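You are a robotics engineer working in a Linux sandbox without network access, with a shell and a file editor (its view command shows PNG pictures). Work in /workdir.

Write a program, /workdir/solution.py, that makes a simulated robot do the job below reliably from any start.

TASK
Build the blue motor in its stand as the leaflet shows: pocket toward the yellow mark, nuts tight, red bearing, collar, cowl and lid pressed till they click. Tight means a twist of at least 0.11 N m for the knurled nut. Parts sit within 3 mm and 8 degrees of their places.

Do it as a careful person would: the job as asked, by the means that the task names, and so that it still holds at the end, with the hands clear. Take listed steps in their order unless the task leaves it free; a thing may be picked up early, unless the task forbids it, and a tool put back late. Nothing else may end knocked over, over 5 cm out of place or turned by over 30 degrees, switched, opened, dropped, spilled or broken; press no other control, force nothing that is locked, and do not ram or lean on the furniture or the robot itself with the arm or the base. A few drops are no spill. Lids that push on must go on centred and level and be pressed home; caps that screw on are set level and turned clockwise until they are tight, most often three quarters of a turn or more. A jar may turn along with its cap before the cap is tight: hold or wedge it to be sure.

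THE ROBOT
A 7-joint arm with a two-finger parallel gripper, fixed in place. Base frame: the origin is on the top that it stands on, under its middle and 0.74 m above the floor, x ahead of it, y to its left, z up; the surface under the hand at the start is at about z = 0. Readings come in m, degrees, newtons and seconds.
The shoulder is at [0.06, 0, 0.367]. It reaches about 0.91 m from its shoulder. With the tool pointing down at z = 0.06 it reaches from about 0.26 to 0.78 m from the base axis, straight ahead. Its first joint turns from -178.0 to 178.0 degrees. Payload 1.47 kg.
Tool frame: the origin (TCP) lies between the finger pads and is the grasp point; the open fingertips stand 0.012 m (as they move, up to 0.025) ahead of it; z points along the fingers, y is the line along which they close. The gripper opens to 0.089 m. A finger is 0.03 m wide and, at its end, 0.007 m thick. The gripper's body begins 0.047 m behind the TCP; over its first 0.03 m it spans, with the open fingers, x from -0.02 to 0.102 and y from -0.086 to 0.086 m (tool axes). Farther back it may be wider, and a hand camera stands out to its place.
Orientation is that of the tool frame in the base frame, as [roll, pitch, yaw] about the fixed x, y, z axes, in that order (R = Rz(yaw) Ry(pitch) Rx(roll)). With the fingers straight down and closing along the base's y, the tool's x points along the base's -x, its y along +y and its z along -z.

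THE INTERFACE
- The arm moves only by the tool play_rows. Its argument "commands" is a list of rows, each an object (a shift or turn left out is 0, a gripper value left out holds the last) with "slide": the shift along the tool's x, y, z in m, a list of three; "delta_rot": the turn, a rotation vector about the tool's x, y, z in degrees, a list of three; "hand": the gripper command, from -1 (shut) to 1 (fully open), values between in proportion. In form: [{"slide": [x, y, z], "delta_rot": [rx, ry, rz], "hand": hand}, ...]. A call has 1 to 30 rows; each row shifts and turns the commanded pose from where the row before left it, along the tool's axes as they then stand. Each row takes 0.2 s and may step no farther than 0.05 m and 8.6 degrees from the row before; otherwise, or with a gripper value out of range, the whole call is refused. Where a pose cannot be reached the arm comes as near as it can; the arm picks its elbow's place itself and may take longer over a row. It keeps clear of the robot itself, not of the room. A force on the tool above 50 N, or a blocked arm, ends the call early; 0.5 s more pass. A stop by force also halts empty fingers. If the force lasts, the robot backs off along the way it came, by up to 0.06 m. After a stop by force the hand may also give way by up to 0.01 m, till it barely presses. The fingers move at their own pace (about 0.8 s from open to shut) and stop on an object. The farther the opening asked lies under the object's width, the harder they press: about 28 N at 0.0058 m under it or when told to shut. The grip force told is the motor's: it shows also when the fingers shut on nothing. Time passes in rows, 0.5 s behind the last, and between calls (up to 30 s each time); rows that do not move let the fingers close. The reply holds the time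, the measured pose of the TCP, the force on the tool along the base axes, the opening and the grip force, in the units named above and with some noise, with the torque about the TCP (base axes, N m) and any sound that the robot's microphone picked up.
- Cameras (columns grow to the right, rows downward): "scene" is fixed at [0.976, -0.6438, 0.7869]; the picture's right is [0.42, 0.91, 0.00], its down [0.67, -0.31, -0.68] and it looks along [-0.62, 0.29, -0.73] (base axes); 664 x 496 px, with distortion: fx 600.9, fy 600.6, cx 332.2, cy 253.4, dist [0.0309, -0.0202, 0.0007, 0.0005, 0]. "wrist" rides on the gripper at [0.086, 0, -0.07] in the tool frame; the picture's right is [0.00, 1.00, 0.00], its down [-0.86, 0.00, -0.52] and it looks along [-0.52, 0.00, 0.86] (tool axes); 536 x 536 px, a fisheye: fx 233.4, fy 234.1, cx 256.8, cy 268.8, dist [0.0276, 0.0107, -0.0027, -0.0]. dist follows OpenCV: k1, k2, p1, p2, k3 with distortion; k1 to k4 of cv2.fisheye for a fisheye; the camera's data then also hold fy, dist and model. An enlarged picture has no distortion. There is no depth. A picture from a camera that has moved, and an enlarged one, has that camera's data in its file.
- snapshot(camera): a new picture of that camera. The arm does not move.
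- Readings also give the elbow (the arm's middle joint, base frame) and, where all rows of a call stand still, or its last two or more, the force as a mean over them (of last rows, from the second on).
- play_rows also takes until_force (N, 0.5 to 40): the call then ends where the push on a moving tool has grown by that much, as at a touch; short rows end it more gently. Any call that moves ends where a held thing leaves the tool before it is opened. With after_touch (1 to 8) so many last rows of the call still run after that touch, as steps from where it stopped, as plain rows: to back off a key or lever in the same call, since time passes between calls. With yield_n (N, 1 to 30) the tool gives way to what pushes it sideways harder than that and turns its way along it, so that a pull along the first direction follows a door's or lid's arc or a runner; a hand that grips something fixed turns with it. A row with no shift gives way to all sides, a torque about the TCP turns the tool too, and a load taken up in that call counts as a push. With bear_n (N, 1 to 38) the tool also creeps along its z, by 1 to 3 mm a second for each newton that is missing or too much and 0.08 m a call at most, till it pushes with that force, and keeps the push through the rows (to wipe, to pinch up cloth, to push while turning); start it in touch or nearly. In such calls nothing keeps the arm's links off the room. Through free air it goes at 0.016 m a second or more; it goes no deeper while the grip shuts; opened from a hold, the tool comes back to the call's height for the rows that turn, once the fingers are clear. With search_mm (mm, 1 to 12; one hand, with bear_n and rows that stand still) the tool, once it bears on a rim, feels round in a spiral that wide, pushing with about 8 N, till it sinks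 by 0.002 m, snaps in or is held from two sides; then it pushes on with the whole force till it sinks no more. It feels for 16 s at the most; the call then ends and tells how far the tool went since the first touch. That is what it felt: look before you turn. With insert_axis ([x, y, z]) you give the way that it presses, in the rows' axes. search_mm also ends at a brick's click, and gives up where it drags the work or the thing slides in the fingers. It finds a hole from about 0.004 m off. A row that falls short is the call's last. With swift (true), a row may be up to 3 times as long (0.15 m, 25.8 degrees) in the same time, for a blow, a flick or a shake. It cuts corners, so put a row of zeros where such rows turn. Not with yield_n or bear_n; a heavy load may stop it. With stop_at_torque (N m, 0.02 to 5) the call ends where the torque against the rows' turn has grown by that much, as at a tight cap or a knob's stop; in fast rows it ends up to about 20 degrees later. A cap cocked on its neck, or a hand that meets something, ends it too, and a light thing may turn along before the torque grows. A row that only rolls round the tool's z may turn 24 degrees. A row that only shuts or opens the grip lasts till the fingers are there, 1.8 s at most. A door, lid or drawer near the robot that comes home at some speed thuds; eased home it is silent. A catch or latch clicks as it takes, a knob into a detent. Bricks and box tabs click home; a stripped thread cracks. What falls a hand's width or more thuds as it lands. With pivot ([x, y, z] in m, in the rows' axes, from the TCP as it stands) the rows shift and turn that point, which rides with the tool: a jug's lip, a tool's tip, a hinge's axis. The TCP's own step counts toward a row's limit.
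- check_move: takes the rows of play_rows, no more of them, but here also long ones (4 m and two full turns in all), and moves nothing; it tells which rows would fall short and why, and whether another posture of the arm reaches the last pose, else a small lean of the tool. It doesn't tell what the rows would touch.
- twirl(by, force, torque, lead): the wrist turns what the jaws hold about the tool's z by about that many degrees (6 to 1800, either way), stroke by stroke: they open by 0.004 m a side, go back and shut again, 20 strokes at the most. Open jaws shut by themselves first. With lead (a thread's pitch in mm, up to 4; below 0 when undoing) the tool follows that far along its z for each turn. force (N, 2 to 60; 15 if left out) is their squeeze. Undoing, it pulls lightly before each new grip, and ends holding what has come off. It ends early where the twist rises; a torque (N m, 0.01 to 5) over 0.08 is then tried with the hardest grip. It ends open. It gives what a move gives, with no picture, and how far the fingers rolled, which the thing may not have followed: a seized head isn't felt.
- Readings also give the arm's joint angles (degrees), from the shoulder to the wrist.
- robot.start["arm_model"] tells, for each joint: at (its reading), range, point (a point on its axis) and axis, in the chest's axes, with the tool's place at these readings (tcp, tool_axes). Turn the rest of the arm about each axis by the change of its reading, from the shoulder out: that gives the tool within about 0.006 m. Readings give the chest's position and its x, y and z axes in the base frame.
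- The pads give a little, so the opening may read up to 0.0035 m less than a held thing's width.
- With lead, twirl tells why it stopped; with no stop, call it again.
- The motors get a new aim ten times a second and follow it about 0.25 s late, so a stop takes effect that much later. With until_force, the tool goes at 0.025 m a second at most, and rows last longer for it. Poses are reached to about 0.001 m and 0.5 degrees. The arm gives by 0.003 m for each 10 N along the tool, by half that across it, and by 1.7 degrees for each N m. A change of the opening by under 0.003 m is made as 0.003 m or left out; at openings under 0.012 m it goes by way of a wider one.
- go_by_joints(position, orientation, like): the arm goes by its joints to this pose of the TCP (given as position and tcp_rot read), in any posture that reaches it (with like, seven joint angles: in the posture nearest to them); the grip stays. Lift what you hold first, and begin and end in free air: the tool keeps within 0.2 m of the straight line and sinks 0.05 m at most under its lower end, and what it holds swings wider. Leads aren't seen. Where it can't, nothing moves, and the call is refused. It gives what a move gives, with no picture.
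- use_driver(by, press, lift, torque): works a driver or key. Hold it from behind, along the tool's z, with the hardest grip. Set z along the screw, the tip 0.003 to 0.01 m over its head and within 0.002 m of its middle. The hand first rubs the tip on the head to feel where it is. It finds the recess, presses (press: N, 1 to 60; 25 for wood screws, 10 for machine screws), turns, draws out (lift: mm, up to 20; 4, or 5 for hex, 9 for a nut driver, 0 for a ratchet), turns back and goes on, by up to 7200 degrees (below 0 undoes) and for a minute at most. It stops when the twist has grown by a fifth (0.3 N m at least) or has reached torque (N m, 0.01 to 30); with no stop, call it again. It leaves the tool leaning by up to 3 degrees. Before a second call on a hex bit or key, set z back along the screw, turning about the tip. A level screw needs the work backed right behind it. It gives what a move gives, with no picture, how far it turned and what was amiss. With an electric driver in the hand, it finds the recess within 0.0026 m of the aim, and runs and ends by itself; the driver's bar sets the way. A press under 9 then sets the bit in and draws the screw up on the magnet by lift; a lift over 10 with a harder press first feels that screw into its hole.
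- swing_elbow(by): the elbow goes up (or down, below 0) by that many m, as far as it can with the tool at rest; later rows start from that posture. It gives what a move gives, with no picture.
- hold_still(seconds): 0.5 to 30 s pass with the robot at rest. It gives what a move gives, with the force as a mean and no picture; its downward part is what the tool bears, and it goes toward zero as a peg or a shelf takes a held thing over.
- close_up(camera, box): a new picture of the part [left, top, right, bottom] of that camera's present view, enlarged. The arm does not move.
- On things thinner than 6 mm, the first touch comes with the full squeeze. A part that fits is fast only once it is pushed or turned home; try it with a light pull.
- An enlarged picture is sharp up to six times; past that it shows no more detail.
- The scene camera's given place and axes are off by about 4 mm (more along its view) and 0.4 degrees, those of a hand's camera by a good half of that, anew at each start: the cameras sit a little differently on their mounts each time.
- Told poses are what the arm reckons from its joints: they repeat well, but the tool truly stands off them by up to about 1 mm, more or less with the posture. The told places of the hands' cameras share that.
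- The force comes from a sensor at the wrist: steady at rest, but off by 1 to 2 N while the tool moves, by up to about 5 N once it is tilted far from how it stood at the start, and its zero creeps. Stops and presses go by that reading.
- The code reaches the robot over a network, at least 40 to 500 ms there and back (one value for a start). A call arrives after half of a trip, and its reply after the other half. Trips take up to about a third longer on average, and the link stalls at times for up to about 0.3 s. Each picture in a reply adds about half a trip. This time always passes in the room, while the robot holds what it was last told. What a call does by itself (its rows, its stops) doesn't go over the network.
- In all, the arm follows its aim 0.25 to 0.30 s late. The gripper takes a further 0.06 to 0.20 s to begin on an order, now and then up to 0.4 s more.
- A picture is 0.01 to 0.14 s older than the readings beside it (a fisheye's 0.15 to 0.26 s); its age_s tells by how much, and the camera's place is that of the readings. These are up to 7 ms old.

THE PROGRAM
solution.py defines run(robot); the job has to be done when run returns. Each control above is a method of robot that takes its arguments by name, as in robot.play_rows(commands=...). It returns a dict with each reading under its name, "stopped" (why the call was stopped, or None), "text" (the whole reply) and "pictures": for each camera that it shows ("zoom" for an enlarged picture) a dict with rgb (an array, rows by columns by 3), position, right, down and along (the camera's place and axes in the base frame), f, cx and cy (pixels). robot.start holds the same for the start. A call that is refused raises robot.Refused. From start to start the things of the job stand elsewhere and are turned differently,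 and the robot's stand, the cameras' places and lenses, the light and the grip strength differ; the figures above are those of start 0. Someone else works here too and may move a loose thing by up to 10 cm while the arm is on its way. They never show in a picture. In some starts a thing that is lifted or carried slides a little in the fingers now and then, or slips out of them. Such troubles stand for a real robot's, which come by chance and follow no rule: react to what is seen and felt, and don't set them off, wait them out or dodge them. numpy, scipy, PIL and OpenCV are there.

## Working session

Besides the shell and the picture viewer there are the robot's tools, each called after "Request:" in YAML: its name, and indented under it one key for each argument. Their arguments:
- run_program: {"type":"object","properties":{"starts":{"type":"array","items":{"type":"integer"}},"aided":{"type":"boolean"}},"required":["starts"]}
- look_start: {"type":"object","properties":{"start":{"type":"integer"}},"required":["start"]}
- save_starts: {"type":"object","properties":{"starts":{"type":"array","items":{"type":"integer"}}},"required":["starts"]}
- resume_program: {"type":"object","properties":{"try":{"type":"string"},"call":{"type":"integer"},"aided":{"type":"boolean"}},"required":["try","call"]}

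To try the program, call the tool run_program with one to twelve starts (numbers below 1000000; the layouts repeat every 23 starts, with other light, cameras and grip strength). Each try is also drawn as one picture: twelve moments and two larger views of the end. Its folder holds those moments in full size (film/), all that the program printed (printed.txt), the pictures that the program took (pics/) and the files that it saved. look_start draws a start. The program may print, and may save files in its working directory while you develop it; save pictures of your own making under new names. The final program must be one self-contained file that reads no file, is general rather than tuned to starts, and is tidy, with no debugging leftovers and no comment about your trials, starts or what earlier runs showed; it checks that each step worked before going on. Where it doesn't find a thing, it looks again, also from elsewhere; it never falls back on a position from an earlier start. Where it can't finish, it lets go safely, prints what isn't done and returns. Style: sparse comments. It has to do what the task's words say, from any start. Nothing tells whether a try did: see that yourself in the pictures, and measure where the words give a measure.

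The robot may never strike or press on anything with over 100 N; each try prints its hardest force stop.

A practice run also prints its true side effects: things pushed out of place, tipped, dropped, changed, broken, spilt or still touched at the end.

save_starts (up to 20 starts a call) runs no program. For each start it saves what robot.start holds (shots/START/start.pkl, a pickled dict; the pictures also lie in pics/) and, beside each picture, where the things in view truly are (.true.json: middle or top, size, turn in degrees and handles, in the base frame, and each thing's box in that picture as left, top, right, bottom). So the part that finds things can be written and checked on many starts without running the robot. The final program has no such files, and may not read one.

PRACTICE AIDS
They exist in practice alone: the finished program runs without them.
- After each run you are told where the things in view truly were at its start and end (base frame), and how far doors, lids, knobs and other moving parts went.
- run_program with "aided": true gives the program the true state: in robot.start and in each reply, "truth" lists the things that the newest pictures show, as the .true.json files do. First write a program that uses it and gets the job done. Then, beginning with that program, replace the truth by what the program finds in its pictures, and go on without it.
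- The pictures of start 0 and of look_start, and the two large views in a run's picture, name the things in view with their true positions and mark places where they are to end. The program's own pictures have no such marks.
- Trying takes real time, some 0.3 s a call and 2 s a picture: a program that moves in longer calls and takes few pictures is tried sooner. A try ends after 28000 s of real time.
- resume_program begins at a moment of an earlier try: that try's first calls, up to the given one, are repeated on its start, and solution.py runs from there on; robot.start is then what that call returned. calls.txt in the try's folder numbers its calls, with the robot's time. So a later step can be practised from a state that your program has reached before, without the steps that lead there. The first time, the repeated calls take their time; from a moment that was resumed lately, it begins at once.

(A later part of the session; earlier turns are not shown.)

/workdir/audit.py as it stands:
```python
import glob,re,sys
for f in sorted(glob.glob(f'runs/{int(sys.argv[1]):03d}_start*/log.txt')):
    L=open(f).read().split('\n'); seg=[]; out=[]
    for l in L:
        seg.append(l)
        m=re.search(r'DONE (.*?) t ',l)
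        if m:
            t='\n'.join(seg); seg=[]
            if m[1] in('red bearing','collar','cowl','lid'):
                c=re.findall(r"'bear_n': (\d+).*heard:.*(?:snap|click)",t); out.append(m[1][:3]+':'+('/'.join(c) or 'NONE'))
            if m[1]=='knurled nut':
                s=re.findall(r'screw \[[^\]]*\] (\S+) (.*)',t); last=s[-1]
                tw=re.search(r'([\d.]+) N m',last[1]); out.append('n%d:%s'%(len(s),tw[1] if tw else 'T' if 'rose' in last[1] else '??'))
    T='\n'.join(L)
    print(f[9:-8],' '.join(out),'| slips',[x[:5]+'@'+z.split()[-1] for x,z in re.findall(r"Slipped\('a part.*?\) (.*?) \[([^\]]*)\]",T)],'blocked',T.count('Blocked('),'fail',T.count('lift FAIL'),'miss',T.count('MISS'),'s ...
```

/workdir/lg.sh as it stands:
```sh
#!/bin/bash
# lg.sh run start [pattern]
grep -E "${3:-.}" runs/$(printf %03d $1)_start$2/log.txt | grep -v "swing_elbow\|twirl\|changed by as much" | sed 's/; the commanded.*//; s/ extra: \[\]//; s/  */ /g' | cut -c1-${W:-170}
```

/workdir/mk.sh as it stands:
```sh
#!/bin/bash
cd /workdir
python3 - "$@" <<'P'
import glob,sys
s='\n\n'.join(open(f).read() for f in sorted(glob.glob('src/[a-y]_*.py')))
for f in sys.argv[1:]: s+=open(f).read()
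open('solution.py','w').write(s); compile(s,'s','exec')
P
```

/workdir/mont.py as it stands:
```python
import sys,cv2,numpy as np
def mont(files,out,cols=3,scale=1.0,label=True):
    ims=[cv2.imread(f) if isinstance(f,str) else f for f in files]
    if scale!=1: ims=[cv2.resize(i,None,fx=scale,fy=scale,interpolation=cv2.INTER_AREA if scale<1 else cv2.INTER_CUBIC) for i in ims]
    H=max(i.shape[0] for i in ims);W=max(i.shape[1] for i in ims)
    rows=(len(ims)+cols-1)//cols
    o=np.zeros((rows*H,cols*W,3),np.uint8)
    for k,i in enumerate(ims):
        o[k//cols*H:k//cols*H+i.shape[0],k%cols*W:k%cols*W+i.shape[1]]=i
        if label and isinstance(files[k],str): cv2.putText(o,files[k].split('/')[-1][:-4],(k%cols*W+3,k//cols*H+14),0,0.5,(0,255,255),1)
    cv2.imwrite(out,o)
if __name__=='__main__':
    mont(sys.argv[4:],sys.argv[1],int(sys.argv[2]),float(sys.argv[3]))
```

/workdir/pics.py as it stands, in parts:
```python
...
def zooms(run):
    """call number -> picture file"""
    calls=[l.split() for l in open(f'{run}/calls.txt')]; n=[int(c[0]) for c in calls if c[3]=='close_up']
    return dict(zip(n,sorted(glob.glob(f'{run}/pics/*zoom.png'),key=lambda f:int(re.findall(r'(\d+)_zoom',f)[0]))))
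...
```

```bash
cd /workdir && for r in 080 081; do echo $r; grep -v screw runs/${r}_start1052/log.txt | cut -c1-260 | sed "s/{'by.*15}//"; done
```

```text
080
[2]    TRUTH TRUE [-26.4 -25.9 114. ] z[0.107, 0.121] tilt0 yaw62.0
[14]    * twirl  mean force: [0.03, 0.13, 0.1] | fingers rolled: 173.0 | strokes: 4 | stopped: the twist at the wrist rose to the torque asked for
[15]    TRUTH TRUE [-26.4 -25.9 114. ] z[0.107, 0.121] tilt0 yaw-28.0
[21]    * twirl  mean force: [-0.03, 0.14, 0.02] | fingers rolled: 1.0 | strokes: 2 | stopped: the twist at the wrist rose to the torque asked for
[22]    TRUTH TRUE [-25.7 -26.6 114. ] z[0.107, 0.121] tilt0 yaw-28.0
[38]   bear 4 yield_n tips [-25.5 -26.2 120.5] w 0.0 [-0.57, -0.58, 2.72]
081
[2]    TRUTH TRUE [-26.4 -25.9 114. ] z[0.107, 0.121] tilt0 yaw21.0
[8]    * twirl  mean force: [0.11, 0.71, 1.29] | fingers rolled: 0.0 | strokes: 0 | stopped: the jaws are shut, and hold nothing
[9]    TRUTH TRUE [-25.7 -26.6 114. ] z[0.107, 0.121] tilt0 yaw21.0
[12]    * twirl  mean force: [0.05, 0.2, 0.09] | fingers rolled: 1.0 | strokes: 2 | stopped: the twist at the wrist rose to the torque asked for
[13]    TRUTH TRUE [-26.4 -25.9 114. ] z[0.107, 0.121] tilt0 yaw20.0
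[16]    * twirl  mean force: [0.09, 0.25, 0.06] | fingers rolled: 52.0 | strokes: 2 | stopped: the twist at the wrist rose to the torque asked for
[17]    TRUTH TRUE [-26.4 -25.9 114. ] z[0.107, 0.121] tilt0 yaw19.0
[20]    * twirl  mean force: [-0.08, 0.32, 0.14] | fingers rolled: 132.0 | strokes: 4 | stopped: the twist at the wrist rose to the torque asked for
[21]    TRUTH TRUE [-25.7 -26.6 114. ] z[0.107, 0.121] tilt0 yaw17.0
[37]   bear 4 yield_n tips [-25.1 -26.9 120.5] w 0.0 [-0.55, -0.34, 2.81]
```

```bash
cd /workdir && rm -rf src_082 && cp -r src src_082 && ./mk.sh trace.py
```

```text
(no output)
```

Request:
run_program:
  starts: [1060,1061,1062,1063,1064,1065,1066,1067,1068,1069,1070,1071]

```text
start 1060: the program ran to its end; ended at 2268 s after 962 calls; force stops 0; side effects: none; picture: runs/082_start1060/film.png
truly, at the start (base frame, m): drive end shield middle [0.271, -0.004, 0.04], turned -160.0 degrees; blue motor stator middle [0.427, 0.263, 0.025], turned -92.0 degrees; cage rotor middle [0.541, -0.052, 0.064], turned 136.0 degrees; bearing spacer middle [0.552, 0.05, 0.004], turned -159.0 degrees; green sealed bearing middle [0.795, 0.095, 0.004], turned 133.0 degrees; fan end shield middle [0.875, 0.134, 0.009], turned -105.0 degrees; cooling fan middle [0.809, -0.026, 0.006], turned 105.0 degrees; little yellow capacitor middle [0.429, 0.144, 0.022], turned 42.0 degrees; red sealed bearing middle [0.624, 0.238, 0.004], turned 63.0 degrees; knurled nut middle [0.272, 0.204, 0.007], turned -53.0 degrees; knurled nut middle [0.35, -0.049, 0.007], turned 79.0 degrees; knurled nut middle [0.712, -0.06, 0.007], turned -102.0 degrees; knurled nut middle [0.461, 0.024, 0.007], turned 55.0 degrees; fan collar middle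 [0.789, 0.051, 0.004], turned 69.0 degrees; blue fan cowl middle [0.655, 0.021, 0.018], turned 153.0 degrees; pocket lid middle [0.292, 0.137, 0.009], turned -21.0 degrees
truly, at the end (base frame, m): drive end shield middle [0.551, 0.126, 0.08], turned -90.0 degrees; blue motor stator middle [0.551, 0.109, 0.074], turned 0.0 degrees; fan end shield middle [0.551, 0.126, 0.105], turned -89.0 degrees; cooling fan middle [0.551, 0.126, 0.121], turned 113.0 degrees; knurled nut middle [0.577, 0.099, 0.114], turned -126.0 degrees; knurled nut middle [0.524, 0.152, 0.114], turned 60.0 degrees; knurled nut middle [0.524, 0.099, 0.114], turned -110.0 degrees; knurled nut middle [0.577, 0.152, 0.114], turned 1.0 degrees; blue fan cowl middle [0.551, 0.126, 0.125], turned 152.0 degrees; pocket lid middle [0.55, 0.077, 0.092], turned -141.0 degrees; rotor rest middle [0.71, 0.185, 0.024], turned 0.0 degrees; leaflet middle [0.546, 0.433, 0.133], turned -7.0 degrees
built 16 calls 962 real 1424 cpu 58

start 1061: the program ran to its end; ended at 2418 s after 1120 calls; force stops 0; side effects: none; picture: runs/082_start1061/film.png
truly, at the start (base frame, m): drive end shield middle [-0.007, -0.348, 0.04], turned -79.0 degrees; blue motor stator middle [0.091, -0.186, 0.025], turned 123.0 degrees; cage rotor middle [0.373, -0.363, 0.064], turned -163.0 degrees; bearing spacer middle [0.209, -0.302, 0.004], turned 49.0 degrees; green sealed bearing middle [0.228, -0.341, 0.004], turned 50.0 degrees; fan end shield middle [0.209, -0.636, 0.009], turned -132.0 degrees; cooling fan middle [0.238, -0.543, 0.006], turned 37.0 degrees; little yellow capacitor middle [0.168, -0.233, 0.022], turned 5.0 degrees; red sealed bearing middle [0.135, -0.556, 0.004],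 turned 114.0 degrees; knurled nut middle [0.019, -0.527, 0.007], turned -86.0 degrees; knurled nut middle [0.103, -0.514, 0.007], turned -41.0 degrees; knurled nut middle [0.452, -0.7, 0.007], turned 25.0 degrees; knurled nut middle [0.104, -0.596, 0.007], turned -151.0 degrees; fan collar middle [0.268, -0.323, 0.004], turned 144.0 degrees; blue fan cowl middle [0.408, -0.595, 0.018], turned 55.0 degrees; pocket lid middle [0.244, -0.255, 0.009], turned 65.0 degrees
truly, at the end (base frame, m): drive end shield middle [0.16, -0.407, 0.08], turned -45.0 degrees; blue motor stator middle [0.148, -0.418, 0.074], turned -45.0 degrees; fan end shield middle [0.16, -0.406, 0.105], turned -136.0 degrees; cooling fan middle [0.16, -0.406, 0.121], turned 64.0 degrees; knurled nut middle [0.16, -0.369, 0.114], turned 173.0 degrees; knurled nut middle [0.197, -0.407, 0.114], turned -60.0 degrees; knurled nut middle [0.16, -0.444, 0.114], turned 0.0 degrees; knurled nut middle [0.122, -0.406, 0.114], turned -122.0 degrees; blue fan cowl middle [0.16, -0.406, 0.125], turned 70.0 degrees; pocket lid middle [0.125, -0.441, 0.092], turned -15.0 degrees; rotor rest middle [0.315, -0.477, 0.024], turned -45.0 degrees; leaflet middle [0.392, -0.139, 0.133], turned -45.0 degrees
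built 16 calls 1120 real 1523 cpu 75

start 1062: the program ran to its end; ended at 2248 s after 890 calls; force stops 0; side effects: none; picture: runs/082_start1062/film.png
truly, at the start (base frame, m): drive end shield middle [0.422, 0.187, 0.04], turned 160.0 degrees; blue motor stator middle [0.183, 0.248, 0.025], turned 51.0 degrees; cage rotor middle [0.734, 0.526, 0.064], turned -83.0 degrees; bearing spacer middle [0.54, 0.534, 0.004], turned 85.0 degrees; green sealed bearing middle [0.269, 0.254, 0.004], turned -140.0 degrees; fan end shield middle [0.644, 0.469, 0.009], turned 179.0 degrees; cooling fan middle [0.314, 0.498, 0.006], turned 146.0 degrees; little yellow capacitor middle [0.278, 0.385, 0.022], turned 82.0 degrees; red sealed bearing middle [0.547, 0.248, 0.004], turned 107.0 degrees; knurled nut middle [0.205, 0.452, 0.007], turned 121.0 degrees; knurled nut middle [0.383, 0.081, 0.007], turned -142.0 degrees; knurled nut middle [0.497, 0.228, 0.007], turned 65.0 degrees; knurled nut middle [0.307, 0.224, 0.007], turned -168.0 degrees; fan collar middle [0.599, 0.577, 0.004], turned -119.0 degrees; blue fan cowl middle [0.471, 0.389, 0.018], turned 69.0 degrees; pocket lid middle [0.472, 0.281, 0.009], turned -168.0 degrees
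truly, at the end (base frame, m): drive end shield middle [0.372, 0.336, 0.08], turned -135.0 degrees; blue motor stator middle [0.383, 0.325, 0.074], turned 47.0 degrees; fan end shield middle [0.371, 0.336, 0.105], turned -136.0 degrees; cooling fan middle [0.372, 0.336, 0.121], turned 129.0 degrees; knurled nut middle [0.334, 0.336, 0.114], turned 70.0 degrees; knurled nut middle [0.409, 0.336, 0.114], turned -143.0 degrees; knurled nut middle [0.372, 0.298, 0.114], turned 64.0 degrees; knurled nut middle [0.372, 0.373, 0.114], turned 165.0 degrees; blue fan cowl middle [0.371, 0.336, 0.125], turned 72.0 degrees; pocket lid middle [0.407, 0.302, 0.092], turned 133.0 degrees; rotor rest middle [0.442, 0.491, 0.024], turned 45.0 degrees; leaflet middle [0.13, 0.572, 0.133], turned 49.0 degrees
built 16 calls 890 real 1391 cpu 47

start 1063: the program ran to its end; ended at 1965 s after 892 calls; force stops 0; side effects: none; picture: runs/082_start1063/film.png
truly, at the start (base frame, m): drive end shield middle [0.369, -0.338, 0.04], turned -38.0 degrees; blue motor stator middle [0.234, -0.317, 0.025], turned 85.0 degrees; cage rotor middle [0.339, -0.152, 0.064], turned -6.0 degrees; bearing spacer middle [0.597, -0.277, 0.004], turned -138.0 degrees; green sealed bearing middle [0.769, -0.179, 0.004], turned 89.0 degrees; fan end shield middle [0.722, -0.373, 0.009], turned 177.0 degrees; cooling fan middle [0.661, -0.269, 0.006], turned -165.0 degrees; little yellow capacitor middle [0.327, -0.255, 0.022], turned 59.0 degrees; red sealed bearing middle [0.56, -0.075, 0.004], turned 79.0 degrees; knurled nut middle [0.076, -0.316, 0.007], turned 156.0 degrees; knurled nut middle [0.228, -0.163, 0.007], turned 155.0 degrees; knurled nut middle [0.514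, -0.349, 0.007], turned -121.0 degrees; knurled nut middle [0.243, -0.427, 0.007], turned -40.0 degrees; fan collar middle [0.372, -0.222, 0.004], turned -26.0 degrees; blue fan cowl middle [0.839, -0.244, 0.018], turned 27.0 degrees; pocket lid middle [0.529, -0.128, 0.009], turned 115.0 degrees
truly, at the end (base frame, m): drive end shield middle [0.45, -0.225, 0.08], turned 0.0 degrees; blue motor stator middle [0.45, -0.241, 0.074], turned -1.0 degrees; fan end shield middle [0.451, -0.224, 0.105], turned 180.0 degrees; cooling fan middle [0.45, -0.224, 0.121], turned -141.0 degrees; knurled nut middle [0.477, -0.251, 0.114], turned -145.0 degrees; knurled nut middle [0.424, -0.251, 0.114], turned -176.0 degrees; knurled nut middle [0.477, -0.198, 0.114], turned -136.0 degrees; knurled nut middle [0.424, -0.198, 0.114], turned -6.0 degrees; blue fan cowl middle [0.451, -0.224, 0.125], turned 44.0 degrees; pocket lid middle [0.45, -0.274, 0.092], turned 1.0 degrees; rotor rest middle [0.61, -0.165, 0.024], turned 0.0 degrees; leaflet middle [0.544, 0.077, 0.133], turned 1.0 degrees
built 16 calls 892 real 1298 cpu 54

start 1064: the program ran to its end; ended at 1639 s after 1486 calls; force stops 0; side effects: none; picture: runs/082_start1064/film.png
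truly, at the start (base frame, m): drive end shield middle [0.3, 0.063, 0.04], turned -145.0 degrees; blue motor stator middle [0.178, 0.053, 0.025], turned 42.0 degrees; cage rotor middle [0.197, 0.151, 0.064], turned -139.0 degrees; bearing spacer middle [0.286, 0.228, 0.004], turned -64.0 degrees; green sealed bearing middle [0.456, 0.128, 0.004], turned 6.0 degrees; fan end shield middle [0.595, 0.362, 0.009], turned -134.0 degrees; cooling fan middle [0.698, 0.424, 0.006], turned 107.0 degrees; little yellow capacitor middle [0.531, 0.423, 0.022], turned 87.0 degrees; red sealed bearing middle [0.257, 0.002, 0.004], turned 58.0 degrees; knurled nut middle [0.23, 0.094, 0.007], turned 23.0 degrees; knurled nut middle [0.283, -0.056, 0.007], turned 95.0 degrees; knurled nut middle [0.369, 0.032, 0.007], turned -48.0 degrees; knurled nut middle [0.301, 0.296, 0.007], turned -27.0 degrees; fan collar middle [0.507, 0.175, 0.004], turned 164.0 degrees; blue fan cowl middle [0.588, 0.51, 0.018], turned -49.0 degrees; pocket lid middle [0.382, -0.045, 0.009], turned -62.0 degrees
truly, at the end (base frame, m): drive end shield middle [0.371, 0.195, 0.08], turned -135.0 degrees; blue motor stator middle [0.383, 0.183, 0.074], turned 45.0 degrees; cage rotor middle [0.372, 0.195, 0.074], turned -142.0 degrees; bearing spacer middle [0.372, 0.195, 0.094], turned -62.0 degrees; green sealed bearing middle [0.46, 0.205, 0.009], turned 34.0 degrees; fan end shield middle [0.584, 0.237, 0.009], turned -143.0 degrees; cooling fan middle [0.698, 0.424, 0.006], turned 107.0 degrees; little yellow capacitor middle [0.531, 0.423, 0.022], turned 87.0 degrees; knurled nut middle [0.234, 0.097, 0.007], turned 30.0 degrees; knurled nut middle [0.283, -0.056, 0.007], turned 95.0 degrees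; knurled nut middle [0.369, 0.032, 0.007], turned -48.0 degrees; knurled nut middle [0.301, 0.296, 0.007], turned -27.0 degrees; fan collar middle [0.507, 0.175, 0.004], turned 164.0 degrees; blue fan cowl middle [0.588, 0.51, 0.018], turned -49.0 degrees; pocket lid middle [0.382, -0.045, 0.009], turned -62.0 degrees; rotor rest middle [0.442, 0.35, 0.024], turned 45.0 degrees
Stopped: the green bearing could not be picked up. Not done: green bearing, fan end shield, knurled nut, fan, collar, cowl, capacitor, lid
built 5 calls 1486 real 1419 cpu 323

start 1065: the program ran to its end; ended at 1919 s after 920 calls; force stops 0; side effects: none; picture: runs/082_start1065/film.png
truly, at the start (base frame, m): drive end shield middle [0.366, -0.022, 0.04], turned 180.0 degrees; blue motor stator middle [0.24, -0.113, 0.025], turned 3.0 degrees; cage rotor middle [0.512, -0.1, 0.07], turned -5.0 degrees; bearing spacer middle [0.67, -0.194, 0.004], turned -133.0 degrees; green sealed bearing middle [0.852, -0.127, 0.004], turned -45.0 degrees; fan end shield middle [0.778, -0.055, 0.009], turned 66.0 degrees; cooling fan middle [0.467, 0.028, 0.006], turned -178.0 degrees; little yellow capacitor middle [0.51, -0.249, 0.022], turned 120.0 degrees; red sealed bearing middle [0.356, -0.163, 0.004], turned -142.0 degrees; knurled nut middle [0.279, -0.009, 0.007], turned -28.0 degrees; knurled nut middle [0.561, -0.259, 0.007], turned -129.0 degrees; knurled nut middle [0.388, -0.315, 0.007], turned -15.0 degrees; knurled nut middle [0.432, -0.199, 0.007], turned -94.0 degrees; fan collar middle [0.718, -0.32, 0.004], turned -22.0 degrees; blue fan cowl middle [0.637, -0.266, 0.018], turned -157.0 degrees; pocket lid middle [0.371, -0.233, 0.009], turned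 -76.0 degrees
truly, at the end (base frame, m): drive end shield middle [0.45, -0.125, 0.08], turned 180.0 degrees; blue motor stator middle [0.45, -0.142, 0.074], turned 0.0 degrees; fan end shield middle [0.45, -0.125, 0.105], turned 89.0 degrees; cooling fan middle [0.45, -0.125, 0.121], turned 178.0 degrees; knurled nut middle [0.476, -0.152, 0.114], turned -52.0 degrees; knurled nut middle [0.423, -0.152, 0.114], turned -126.0 degrees; knurled nut middle [0.423, -0.099, 0.114], turned -1.0 degrees; knurled nut middle [0.476, -0.099, 0.114], turned -83.0 degrees; blue fan cowl middle [0.45, -0.125, 0.125], turned -132.0 degrees; pocket lid middle [0.45, -0.174, 0.092], turned -129.0 degrees; rotor rest middle [0.61, -0.065, 0.024], turned 0.0 degrees; leaflet middle [0.39, 0.213, 0.133], turned 0.0 degrees
built 16 calls 920 real 1300 cpu 66

start 1066: the program ran to its end; ended at 1924 s after 816 calls; force stops 0; side effects: none; picture: runs/082_start1066/film.png
truly, at the start (base frame, m): drive end shield middle [0.396, 0.126, 0.04], turned 43.0 degrees; blue motor stator middle [0.198, 0.176, 0.025], turned 68.0 degrees; cage rotor middle [0.401, 0.499, 0.064], turned 63.0 degrees; bearing spacer middle [0.67, 0.298, 0.004], turned -70.0 degrees; green sealed bearing middle [0.599, 0.426, 0.004], turned -166.0 degrees; fan end shield middle [0.474, 0.197, 0.009], turned -23.0 degrees; cooling fan middle [0.542, 0.376, 0.006], turned -177.0 degrees; little yellow capacitor middle [0.208, 0.304, 0.022], turned 92.0 degrees; red sealed bearing middle [0.278, 0.043, 0.004], turned -148.0 degrees; knurled nut middle [0.354, 0.228, 0.007], turned 41.0 degrees; knurled nut middle [0.609, 0.236, 0.007], turned -26.0 degrees; knurled nut middle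 [0.516, 0.125, 0.007], turned -120.0 degrees; knurled nut middle [0.279, 0.426, 0.007], turned -46.0 degrees; fan collar middle [0.355, 0.388, 0.004], turned -142.0 degrees; blue fan cowl middle [0.741, 0.41, 0.018], turned 131.0 degrees; pocket lid middle [0.283, 0.303, 0.009], turned 71.0 degrees
truly, at the end (base frame, m): drive end shield middle [0.442, 0.336, 0.08], turned 45.0 degrees; blue motor stator middle [0.453, 0.324, 0.074], turned 44.0 degrees; fan end shield middle [0.442, 0.337, 0.105], turned -45.0 degrees; cooling fan middle [0.442, 0.336, 0.121], turned 169.0 degrees; knurled nut middle [0.442, 0.374, 0.114], turned 13.0 degrees; knurled nut middle [0.405, 0.336, 0.114], turned -35.0 degrees; knurled nut middle [0.48, 0.336, 0.114], turned -118.0 degrees; knurled nut middle [0.442, 0.299, 0.114], turned -82.0 degrees; blue fan cowl middle [0.442, 0.337, 0.125], turned 145.0 degrees; pocket lid middle [0.476, 0.301, 0.092], turned -28.0 degrees; rotor rest middle [0.513, 0.491, 0.024], turned 45.0 degrees; leaflet middle [0.204, 0.572, 0.133], turned 51.0 degrees
built 16 calls 816 real 1269 cpu 42

start 1067: the program ran to its end; ended at 1894 s after 887 calls; force stops 0; side effects: none; picture: runs/082_start1067/film.png
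truly, at the start (base frame, m): drive end shield middle [0.209, -0.246, 0.04], turned 144.0 degrees; blue motor stator middle [0.38, -0.263, 0.025], turned -180.0 degrees; cage rotor middle [0.471, -0.282, 0.064], turned 0.0 degrees; bearing spacer middle [0.637, -0.255, 0.004], turned -103.0 degrees; green sealed bearing middle [0.456, -0.209, 0.004], turned 103.0 degrees; fan end shield middle [0.766, -0.27, 0.009], turned 53.0 degrees; cooling fan middle [0.825, -0.042, 0.006], turned 162.0 degrees; little yellow capacitor middle [0.311, -0.146, 0.022], turned 3.0 degrees; red sealed bearing middle [0.49, 0.025, 0.004], turned -6.0 degrees; knurled nut middle [0.347, 0.06, 0.007], turned 54.0 degrees; knurled nut middle [0.495, -0.214, 0.007], turned 86.0 degrees; knurled nut middle [0.398, -0.106, 0.007], turned -119.0 degrees; knurled nut middle [0.606, -0.308, 0.007], turned 160.0 degrees; fan collar middle [0.548, -0.28, 0.004], turned -3.0 degrees; blue fan cowl middle [0.631, -0.183, 0.018], turned 176.0 degrees; pocket lid middle [0.399, 0.003, 0.009], turned 43.0 degrees
truly, at the end (base frame, m): drive end shield middle [0.501, -0.125, 0.08], turned 180.0 degrees; blue motor stator middle [0.501, -0.142, 0.074], turned 0.0 degrees; fan end shield middle [0.501, -0.125, 0.105], turned 89.0 degrees; cooling fan middle [0.501, -0.125, 0.121], turned 164.0 degrees; knurled nut middle [0.527, -0.152, 0.114], turned 20.0 degrees; knurled nut middle [0.527, -0.099, 0.114], turned 74.0 degrees; knurled nut middle [0.474, -0.152, 0.114], turned -91.0 degrees; knurled nut middle [0.474, -0.099, 0.114], turned 160.0 degrees; blue fan cowl middle [0.501, -0.125, 0.125], turned -166.0 degrees; pocket lid middle [0.5, -0.174, 0.092], turned -48.0 degrees; rotor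 rest middle [0.66, -0.065, 0.024], turned 0.0 degrees; leaflet middle [0.519, 0.194, 0.133], turned -1.0 degrees
built 16 calls 887 real 1287 cpu 68

start 1068: the program ran to its end; ended at 2038 s after 974 calls; force stops 0; side effects: none; picture: runs/082_start1068/film.png
truly, at the start (base frame, m): drive end shield middle [0.244, -0.387, 0.04], turned 150.0 degrees; blue motor stator middle [0.127, -0.331, 0.025], turned -87.0 degrees; cage rotor middle [0.426, -0.212, 0.064], turned -37.0 degrees; bearing spacer middle [0.405, -0.508, 0.004], turned 40.0 degrees; green sealed bearing middle [0.434, -0.474, 0.004], turned 70.0 degrees; fan end shield middle [0.658, -0.528, 0.009], turned 62.0 degrees; cooling fan middle [0.543, -0.607, 0.006], turned -75.0 degrees; little yellow capacitor middle [0.403, -0.404, 0.022], turned 146.0 degrees; red sealed bearing middle [0.343, -0.175, 0.004], turned 92.0 degrees; knurled nut middle [0.295, -0.154, 0.007], turned -138.0 degrees; knurled nut middle [0.397, -0.256, 0.007], turned 45.0 degrees; knurled nut middle [0.193, -0.264, 0.007], turned -47.0 degrees; knurled nut middle [0.286, -0.455, 0.007], turned -57.0 degrees; fan collar middle [0.579, -0.408, 0.004], turned 63.0 degrees; blue fan cowl middle [0.321, -0.52, 0.018], turned 80.0 degrees; pocket lid middle [0.232, -0.286, 0.009], turned 153.0 degrees
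truly, at the end (base frame, m): drive end shield middle [0.336, -0.3, 0.08], turned 135.0 degrees; blue motor stator middle [0.325, -0.312, 0.074], turned -44.0 degrees; fan end shield middle [0.337, -0.3, 0.105], turned 45.0 degrees; cooling fan middle [0.336, -0.299, 0.121], turned -70.0 degrees; knurled nut middle [0.336, -0.262, 0.114], turned -178.0 degrees; knurled nut middle [0.374, -0.3, 0.114], turned -6.0 degrees; knurled nut middle [0.299, -0.3, 0.114], turned -47.0 degrees; knurled nut middle [0.336, -0.337, 0.114], turned -63.0 degrees; blue fan cowl middle [0.337, -0.3, 0.125], turned 97.0 degrees; pocket lid middle [0.302, -0.335, 0.092], turned 85.0 degrees; rotor rest middle [0.492, -0.371, 0.024], turned -45.0 degrees; leaflet middle [0.616, -0.108, 0.133], turned -45.0 degrees
built 16 calls 974 real 1413 cpu 65

start 1069: the program ran to its end; ended at 1980 s after 896 calls; force stops 0; side effects: none; picture: runs/082_start1069/film.png
truly, at the start (base frame, m): drive end shield middle [0.232, -0.117, 0.04], turned 49.0 degrees; blue motor stator middle [0.464, 0.093, 0.025], turned 126.0 degrees; cage rotor middle [0.587, -0.096, 0.064], turned -2.0 degrees; bearing spacer middle [0.349, 0.122, 0.004], turned 53.0 degrees; green sealed bearing middle [0.685, -0.108, 0.004], turned 19.0 degrees; fan end shield middle [0.762, -0.026, 0.009], turned 87.0 degrees; cooling fan middle [0.757, -0.136, 0.006], turned -31.0 degrees; little yellow capacitor middle [0.506, -0.053, 0.022], turned -62.0 degrees; red sealed bearing middle [0.467, -0.126, 0.004], turned -143.0 degrees; knurled nut middle [0.431, -0.044, 0.007], turned 37.0 degrees; knurled nut middle [0.639, -0.004, 0.007], turned -69.0 degrees; knurled nut middle [0.317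, -0.038, 0.007], turned -175.0 degrees; knurled nut middle [0.64, 0.159, 0.007], turned 130.0 degrees; fan collar middle [0.383, -0.126, 0.004], turned -169.0 degrees; blue fan cowl middle [0.895, -0.098, 0.018], turned 104.0 degrees; pocket lid middle [0.275, 0.097, 0.009], turned -14.0 degrees
truly, at the end (base frame, m): drive end shield middle [0.551, 0.026, 0.08], turned 90.0 degrees; blue motor stator middle [0.551, 0.009, 0.074], turned 0.0 degrees; fan end shield middle [0.551, 0.026, 0.105], turned 90.0 degrees; cooling fan middle [0.55, 0.026, 0.121], turned -21.0 degrees; knurled nut middle [0.524, -0.001, 0.114], turned 37.0 degrees; knurled nut middle [0.577, 0.052, 0.114], turned -119.0 degrees; knurled nut middle [0.577, -0.001, 0.114], turned 162.0 degrees; knurled nut middle [0.524, 0.052, 0.114], turned 83.0 degrees; blue fan cowl middle [0.551, 0.026, 0.125], turned 111.0 degrees; pocket lid middle [0.55, -0.023, 0.092], turned -129.0 degrees; rotor rest middle [0.71, 0.085, 0.024], turned 0.0 degrees; leaflet middle [0.659, 0.33, 0.133], turned -5.0 degrees
built 16 calls 896 real 1303 cpu 49

start 1070: the program ran to its end; ended at 1829 s after 861 calls; force stops 0; side effects: none; picture: runs/082_start1070/film.png
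truly, at the start (base frame, m): drive end shield middle [0.335, 0.336, 0.04], turned 43.0 degrees; blue motor stator middle [0.227, 0.241, 0.025], turned -38.0 degrees; cage rotor middle [0.437, 0.685, 0.064], turned 29.0 degrees; bearing spacer middle [0.471, 0.49, 0.004], turned 1.0 degrees; green sealed bearing middle [0.236, 0.6, 0.004], turned -132.0 degrees; fan end shield middle [0.415, 0.376, 0.009], turned -52.0 degrees; cooling fan middle [0.602, 0.532, 0.006], turned -44.0 degrees; little yellow capacitor middle [0.031, 0.434, 0.022], turned 10.0 degrees; red sealed bearing middle [0.392, 0.537, 0.004], turned 11.0 degrees; knurled nut middle [0.178, 0.505, 0.007], turned -173.0 degrees; knurled nut middle [0.57, 0.485, 0.007], turned 62.0 degrees; knurled nut middle [0.19, 0.319, 0.007], turned 35.0 degrees; knurled nut middle [0.242, 0.39, 0.007], turned 160.0 degrees; fan collar middle [0.461, 0.339, 0.004], turned 142.0 degrees; blue fan cowl middle [0.532, 0.58, 0.018], turned 146.0 degrees; pocket lid middle [0.176, 0.373, 0.009], turned 101.0 degrees
truly, at the end (base frame, m): drive end shield middle [0.301, 0.478, 0.08], turned 45.0 degrees; blue motor stator middle [0.312, 0.467, 0.074], turned 46.0 degrees; fan end shield middle [0.3, 0.479, 0.105], turned 45.0 degrees; cooling fan middle [0.3, 0.478, 0.121], turned -43.0 degrees; knurled nut middle [0.301, 0.516, 0.114], turned 101.0 degrees; knurled nut middle [0.338, 0.478, 0.114], turned 41.0 degrees; knurled nut middle [0.263, 0.478, 0.114], turned -15.0 degrees; knurled nut middle [0.301, 0.441, 0.114], turned 136.0 degrees; blue fan cowl middle [0.3, 0.479, 0.125], turned 141.0 degrees; pocket lid middle [0.336, 0.444, 0.092], turned -16.0 degrees; rotor rest middle [0.371, 0.633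, 0.024], turned 45.0 degrees; leaflet middle [-0.011, 0.611, 0.133], turned 48.0 degrees
built 16 calls 861 real 1245 cpu 47

start 1071: the program ran to its end; ended at 2263 s after 1046 calls; force stops 0; side effects: none; picture: runs/082_start1071/film.png
truly, at the start (base frame, m): drive end shield middle [0.158, -0.322, 0.04], turned -92.0 degrees; blue motor stator middle [0.171, -0.185, 0.025], turned 12.0 degrees; cage rotor middle [0.717, -0.206, 0.064], turned -93.0 degrees; bearing spacer middle [0.281, -0.142, 0.004], turned -53.0 degrees; green sealed bearing middle [0.531, -0.305, 0.004], turned 123.0 degrees; fan end shield middle [0.452, -0.027, 0.009], turned 0.0 degrees; cooling fan middle [0.341, -0.189, 0.006], turned 143.0 degrees; little yellow capacitor middle [0.3, -0.294, 0.022], turned -87.0 degrees; red sealed bearing middle [0.219, -0.038, 0.004], turned -41.0 degrees; knurled nut middle [0.358, -0.123, 0.007], turned 128.0 degrees; knurled nut middle [0.329, -0.068, 0.007], turned 167.0 degrees; knurled nut middle [0.526, -0.216, 0.007], turned 145.0 degrees; knurled nut middle [0.739, -0.357, 0.007], turned -109.0 degrees; fan collar middle [0.49, -0.254, 0.004], turned 120.0 degrees; blue fan cowl middle [0.747, -0.29, 0.018], turned -164.0 degrees; pocket lid middle [0.314, -0.024, 0.009], turned 6.0 degrees
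truly, at the end (base frame, m): drive end shield middle [0.45, -0.175, 0.08], turned -90.0 degrees; blue motor stator middle [0.45, -0.191, 0.074], turned -2.0 degrees; fan end shield middle [0.451, -0.174, 0.105], turned -1.0 degrees; cooling fan middle [0.45, -0.175, 0.121], turned -174.0 degrees; knurled nut middle [0.424, -0.148, 0.114], turned -55.0 degrees; knurled nut middle [0.424, -0.201, 0.114], turned -160.0 degrees; knurled nut middle [0.477, -0.148, 0.114], turned 122.0 degrees; knurled nut middle [0.477, -0.201, 0.114], turned -105.0 degrees; blue fan cowl middle [0.451, -0.174, 0.125], turned -142.0 degrees; pocket lid middle [0.449, -0.224, 0.092], turned -79.0 degrees; rotor rest middle [0.61, -0.115, 0.024], turned 0.0 degrees; leaflet middle [0.53, 0.136, 0.133], turned 0.0 degrees
built 16 calls 1046 real 1457 cpu 90
```

```bash
cd /workdir && python3 audit.py 82
```

```text
start1060 red:25 n4:T n3:T n4:T n4:T col:25 cow:20 lid:11 | slips [] blocked 0 fail 0 miss 0 search 1 notthere 0
start1061 red:25 n4:T n3:T n3:T n3:T col:25 cow:20 lid:11 | slips ['knurl@115.8', 'knurl@54.9'] blocked 0 fail 0 miss 1 search 0 notthere 0
start1062 red:25 n4:T n3:T n4:T n4:T col:25 cow:20 lid:8 | slips [] blocked 0 fail 1 miss 1 search 6 notthere 0
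start1063 red:25 n4:T n3:T n3:T n4:T col:25 cow:20 lid:11 | slips [] blocked 0 fail 0 miss 0 search 1 notthere 0
start1064 red:25 | slips ['green@43.7'] blocked 0 fail 0 miss 3 search 0 notthere 0
start1065 red:25 n4:T n4:T n4:T n3:T col:25 cow:20 lid:11 | slips [] blocked 0 fail 0 miss 0 search 0 notthere 0
start1066 red:25 n4:T n5:T n4:T n4:T col:25 cow:20 lid:11 | slips [] blocked 0 fail 0 miss 0 search 2 notthere 0
start1067 red:25 n4:T n3:T n3:T n4:T col:38 cow:20 lid:11 | slips [] blocked 0 fail 0 miss 0 search 2 notthere 0
start1068 red:25 n4:T n4:T n4:T n3:T col:25 cow:20 lid:8 | slips ['green@153.'] blocked 1 fail 1 miss 1 search 8 notthere 0
start1069 red:25 n4:T n4:T n4:T n5:T col:25 cow:20 lid:11 | slips [] blocked 0 fail 0 miss 0 search 2 notthere 0
start1070 red:25 n4:T n4:T n4:T n4:T col:25 cow:20 lid:8 | slips [] blocked 0 fail 1 miss 1 search 2 notthere 0
start1071 red:25 n3:T n3:T n4:T n3:T col:25 cow:20 lid:11 | slips ['knurl@153.9', 'knurl@79.9'] blocked 0 fail 0 miss 0 search 1 notthere 0
```

```bash
cd /workdir && diff -r src src_082; W=230 ./lg.sh 82 1064 | sed -n '/DONE spacer/,$p' | grep -v "^\[[0-9]*\] sweep\| via " | head -70
```

```text
[364] DONE spacer t 506 shaft [ 0.2 -0. 0. ]
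[369] measure green bearing [ 13.4 -107.2 0. ] 0.77 
[381] lift green bearing [ 13.4 -107.2 0. ] cost 0.3 tilt 0 roll -20 w 21.6 [-0.2 0. 25.9] 
[383] in hand green d [0.1 0.1 0. ] q 0.74 [ 13.7 -106.9 0. ] w 21.6 
[384] * play_rows {} stopped in row 17: the held thing left the tool
[384] TROUBLE Slipped('a part slipped out of the fingers') green bearing [ 78.7 -50.4 43.7]
[394] after 
[399] measure green bearing LEAN 33 [ 70.1 -54.8 0. ] 0.33 
[484] measure green bearing LEAN 33 [ 70.3 -55.2 0. ] 0.33 
[571] measure green bearing LEAN 33 [ 70.1 -55.1 0. ] 0.44 
[659] measure green bearing LEAN 33 [ 70.2 -55.2 0. ] 0.44 
[747] measure green bearing LEAN 33 [ 70.4 -55.1 0. ] 0.44 
[833] measure green bearing LEAN 33 [ 70.3 -55. 0. ] 0.44 
[919] measure green bearing LEAN 33 [ 70.2 -55. 0. ] 0.52 
[1006] measure green bearing LEAN 33 [ 70.2 -55.1 0. ] 0.53 
[1094] measure MISS green bearing LYING 164 [ 60.9 -51.1 6. ] 0.00 
[1106] measure green bearing LEAN 33 [ 69.8 -55.3 0. ] 0.37 
[1118] measure green bearing LEAN 33 [ 70.1 -55.2 0. ] 0.53 
[1131] measure green bearing LYING 46 [249.1 -61.2 0. ] 0.50 extra: [('green', 0.53, [70.0, -55.0])]
[1136] measure fan end shield [276.7 -39.5 0. ] 0.95 
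[1145] lift fan end shield [276.7 -39.4 0. ] cost 0.2 tilt 0 roll 12 w 64.0 [-0.3 0. 23.5] 
[1150] set_down [165.3 -59.8 0. ]
[1236] measure green bearing LEAN 33 [ 70. -55. 0.] 0.53 extra: [('green', 0.53, [70.0, -55.0]), ('green', 0.5, [249.0, -61.0])]
[1323] measure green bearing LYING 222 [137.4 -46.2 0. ] 0.34 extra: [('green', 0.53, [70.0, -55.0]), ('green', 0.5, [249.0, -61.0])]
[1328] measure fan end shield [165. -59.9 0. ] 1.00 extra: [('green', 0.53, [70.0, -55.0]), ('green', 0.34, [137.0, -46.0])]
[1341] lift fan end shield [165. -59.8 0. ] cost 0.2 tilt 0 roll 12 w 64.0 [-0.3 -0. 23.6] 
[1346] set_down [ 180.3 -119.9 0. ]
[1435] measure MISS green bearing LYING 46 [249.1 -61.2 0. ] 0.00 
[1476] measure MISS green bearing LYING 345 [ 62.7 -49.3 6. ] 0.00 
[1479] locate green bearing [-1.2 3.4 97. ] yaw -0.0 q 0.32 
[1482] locate green bearing [-0.6 1.3 97. ] yaw -0.0 q 0.51 
[1485] locate green bearing [ 1.1 0.1 97. ] yaw -0.0 q 0.54 
Traceback (most recent call last):
 File "solution.py", line 1961, in build
 try: _build(s)
 ~~~~~~^^^
 File "solution.py", line 1646, in build
 self.persist(self.put_in, kind)
 ~~~~~~~~~~~~^^^^^^^^^^^^^^^^^^^
 File "solution.py", line 1657, in persist
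 return step(*args)
 File "solution.py", line 1689, in put_in
 heading = self.bring(kind)
 File "solution.py", line 1718, in bring
 self.take(kind)
 ~~~~~~~~~^^^^^^
 File "solution.py", line 1537, in take
 raise Missing(f"the {kind.name} could not be picked up")
<run_path>.Missing: the green bearing could not be picked up
```

```bash
cd /workdir && cat pics.py; cat rec.py; cat plans.py
```

```text
import sys,glob,json,cv2,re
from mont import mont
def zooms(run):
    """call number -> picture file"""
    calls=[l.split() for l in open(f'{run}/calls.txt')]; n=[int(c[0]) for c in calls if c[3]=='close_up']
    return dict(zip(n,sorted(glob.glob(f'{run}/pics/*zoom.png'),key=lambda f:int(re.findall(r'(\d+)_zoom',f)[0]))))
if __name__=='__main__':
    ims=[]
    for a in sys.argv[3:]:
        r,s,c=a.split(':'); Z=zooms(f'runs/{int(r):03d}_start{s}'); lo,hi=(c.split('-')*2)[:2]
        for n in Z:
            if int(lo)<=n<=int(hi):
                im=cv2.imread(Z[n]); cv2.putText(im,f'{s}:{n}',(4,22),0,0.8,(0,255,255),2); ims.append(im)
    mont(ims,'v/a.png',int(sys.argv[1]),float(sys.argv[2]))
from dev import *
import pics,re
def cal(r,s):
    stand,yaw,mount,gain,lp,ly=pickle.load(open(f'runs/{r:03d}_start{s}/cal.pkl','rb'))
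    return stand,yaw,mount,gain,Room(np.vstack([ROBOT_SOLIDS,Part(STAND,stand,yaw).solids]),lp,ly)
def view(r,s,c):
    stand,yaw,(mount,bias),gain,_=cal(r,s)
    pic=load(pics.zooms(f'runs/{r:03d}_start{s}')[c])
    return View(pic,gain,-bias)
def world(r,s,q):
    stand,yaw=cal(r,s)[:2]; return stand+turn('z',yaw)@(np.array(q,float)*MM)
def wides(run):
    calls=[l.split() for l in open(f'{run}/calls.txt')]; n=[int(c[0]) for c in calls if c[3]=='snapshot']
    fs=sorted(glob.glob(f'{run}/pics/*wrist.png'),key=lambda f:int(re.findall(r'(\d+)_wrist',f)[0]))
    return dict(zip(n[::-1],fs[::-1]))
CAMAX=np.array([[0,1,0],[-0.857,0,-0.515],[-0.515,0,0.857]]).T
def sweeps(r,s,upto=3):
    run=f'runs/{r:03d}_start{s}'; stand,yaw,(mount,bias),gain,_=cal(r,s); Z=pics.zooms(run); Wd=wides(run)
    for l in [l for l in open(run+'/log.txt') if '] sweep' in l][:upto]:
        m=re.match(r'\[(\d+)\] sweep \[([^\]]*)\]',l); c=int(m[1]); mid=world(r,s,m[2].split())
        w=load(Wd[c]); hand=camera_axes(w)@CAMAX.T; err=mount@hand.T-bias; vs=[]; k=c-1
        while k in Z: vs.append(View(load(Z[k]),gain,err)); k-=1
        hx,hy=(0.16,0.235) if len(vs)>4 else (0.14,0.14)
        yield stitched([View(w,gain,err),*sorted(vs,key=lambda v:v.picture['f'])],Grid(mid,hx+0.06,hy+0.06,0.5*MM,yaw)),Grid(mid,hx+0.04,hy+0.03,MM,yaw)
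"""every part of every layout gets some grasp when alone; and count plain ones"""
from rec import *
from cov import CAL
import json,collections
TR={'drive end shield':DRIVE,'blue motor stator':STATOR,'cage rotor':ROTOR,'bearing spacer':SPACER,'green sealed bearing':GREEN_BEARING,'fan end shield':SHIELD,'cooling fan':FAN,'little yellow capacitor':CAPACITOR,'red sealed bearing':RED_BEARING,'knurled nut':NUT,'fan collar':COLLAR,'blue fan cowl':COWL,'pocket lid':LID}
C=collections.Counter()
for L,(r,s) in sorted(CAL.items()):
    stand,yaw,_,_,fixed=cal(r,s); T={}
    for f in glob.glob(f'shots/{L}/pics/*scene*.true.json'):
        J=json.load(open(f)); J=J if isinstance(J,list) else J.get('things',J)
        for t in J:
            if t['name'] in TR: T[tuple(t['centre'])]=Part(TR[t['name']],at_height(t['centre'],0),t['yaw'])
    for p in T.values():
        g=plan_grasp(p,fixed,True); C['plain' if g else 'other']+=1
        if not g and not plan_grasp(p,fixed,False): print(L,p.kind.name,p.p,apart(p.p,SHOULDER))
print(C)
```

```bash
cd /workdir && python3 pics.py 3 0.8 82:1064:396-399 82:1064:481-484 && python3 -c "
import pics; Z=pics.zooms('runs/082_start1064'); print([n for n in Z if 380<n<490][:12])"
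```

```text
[383, 390, 391, 392, 393, 397, 398, 402, 403, 404, 405, 409]
```

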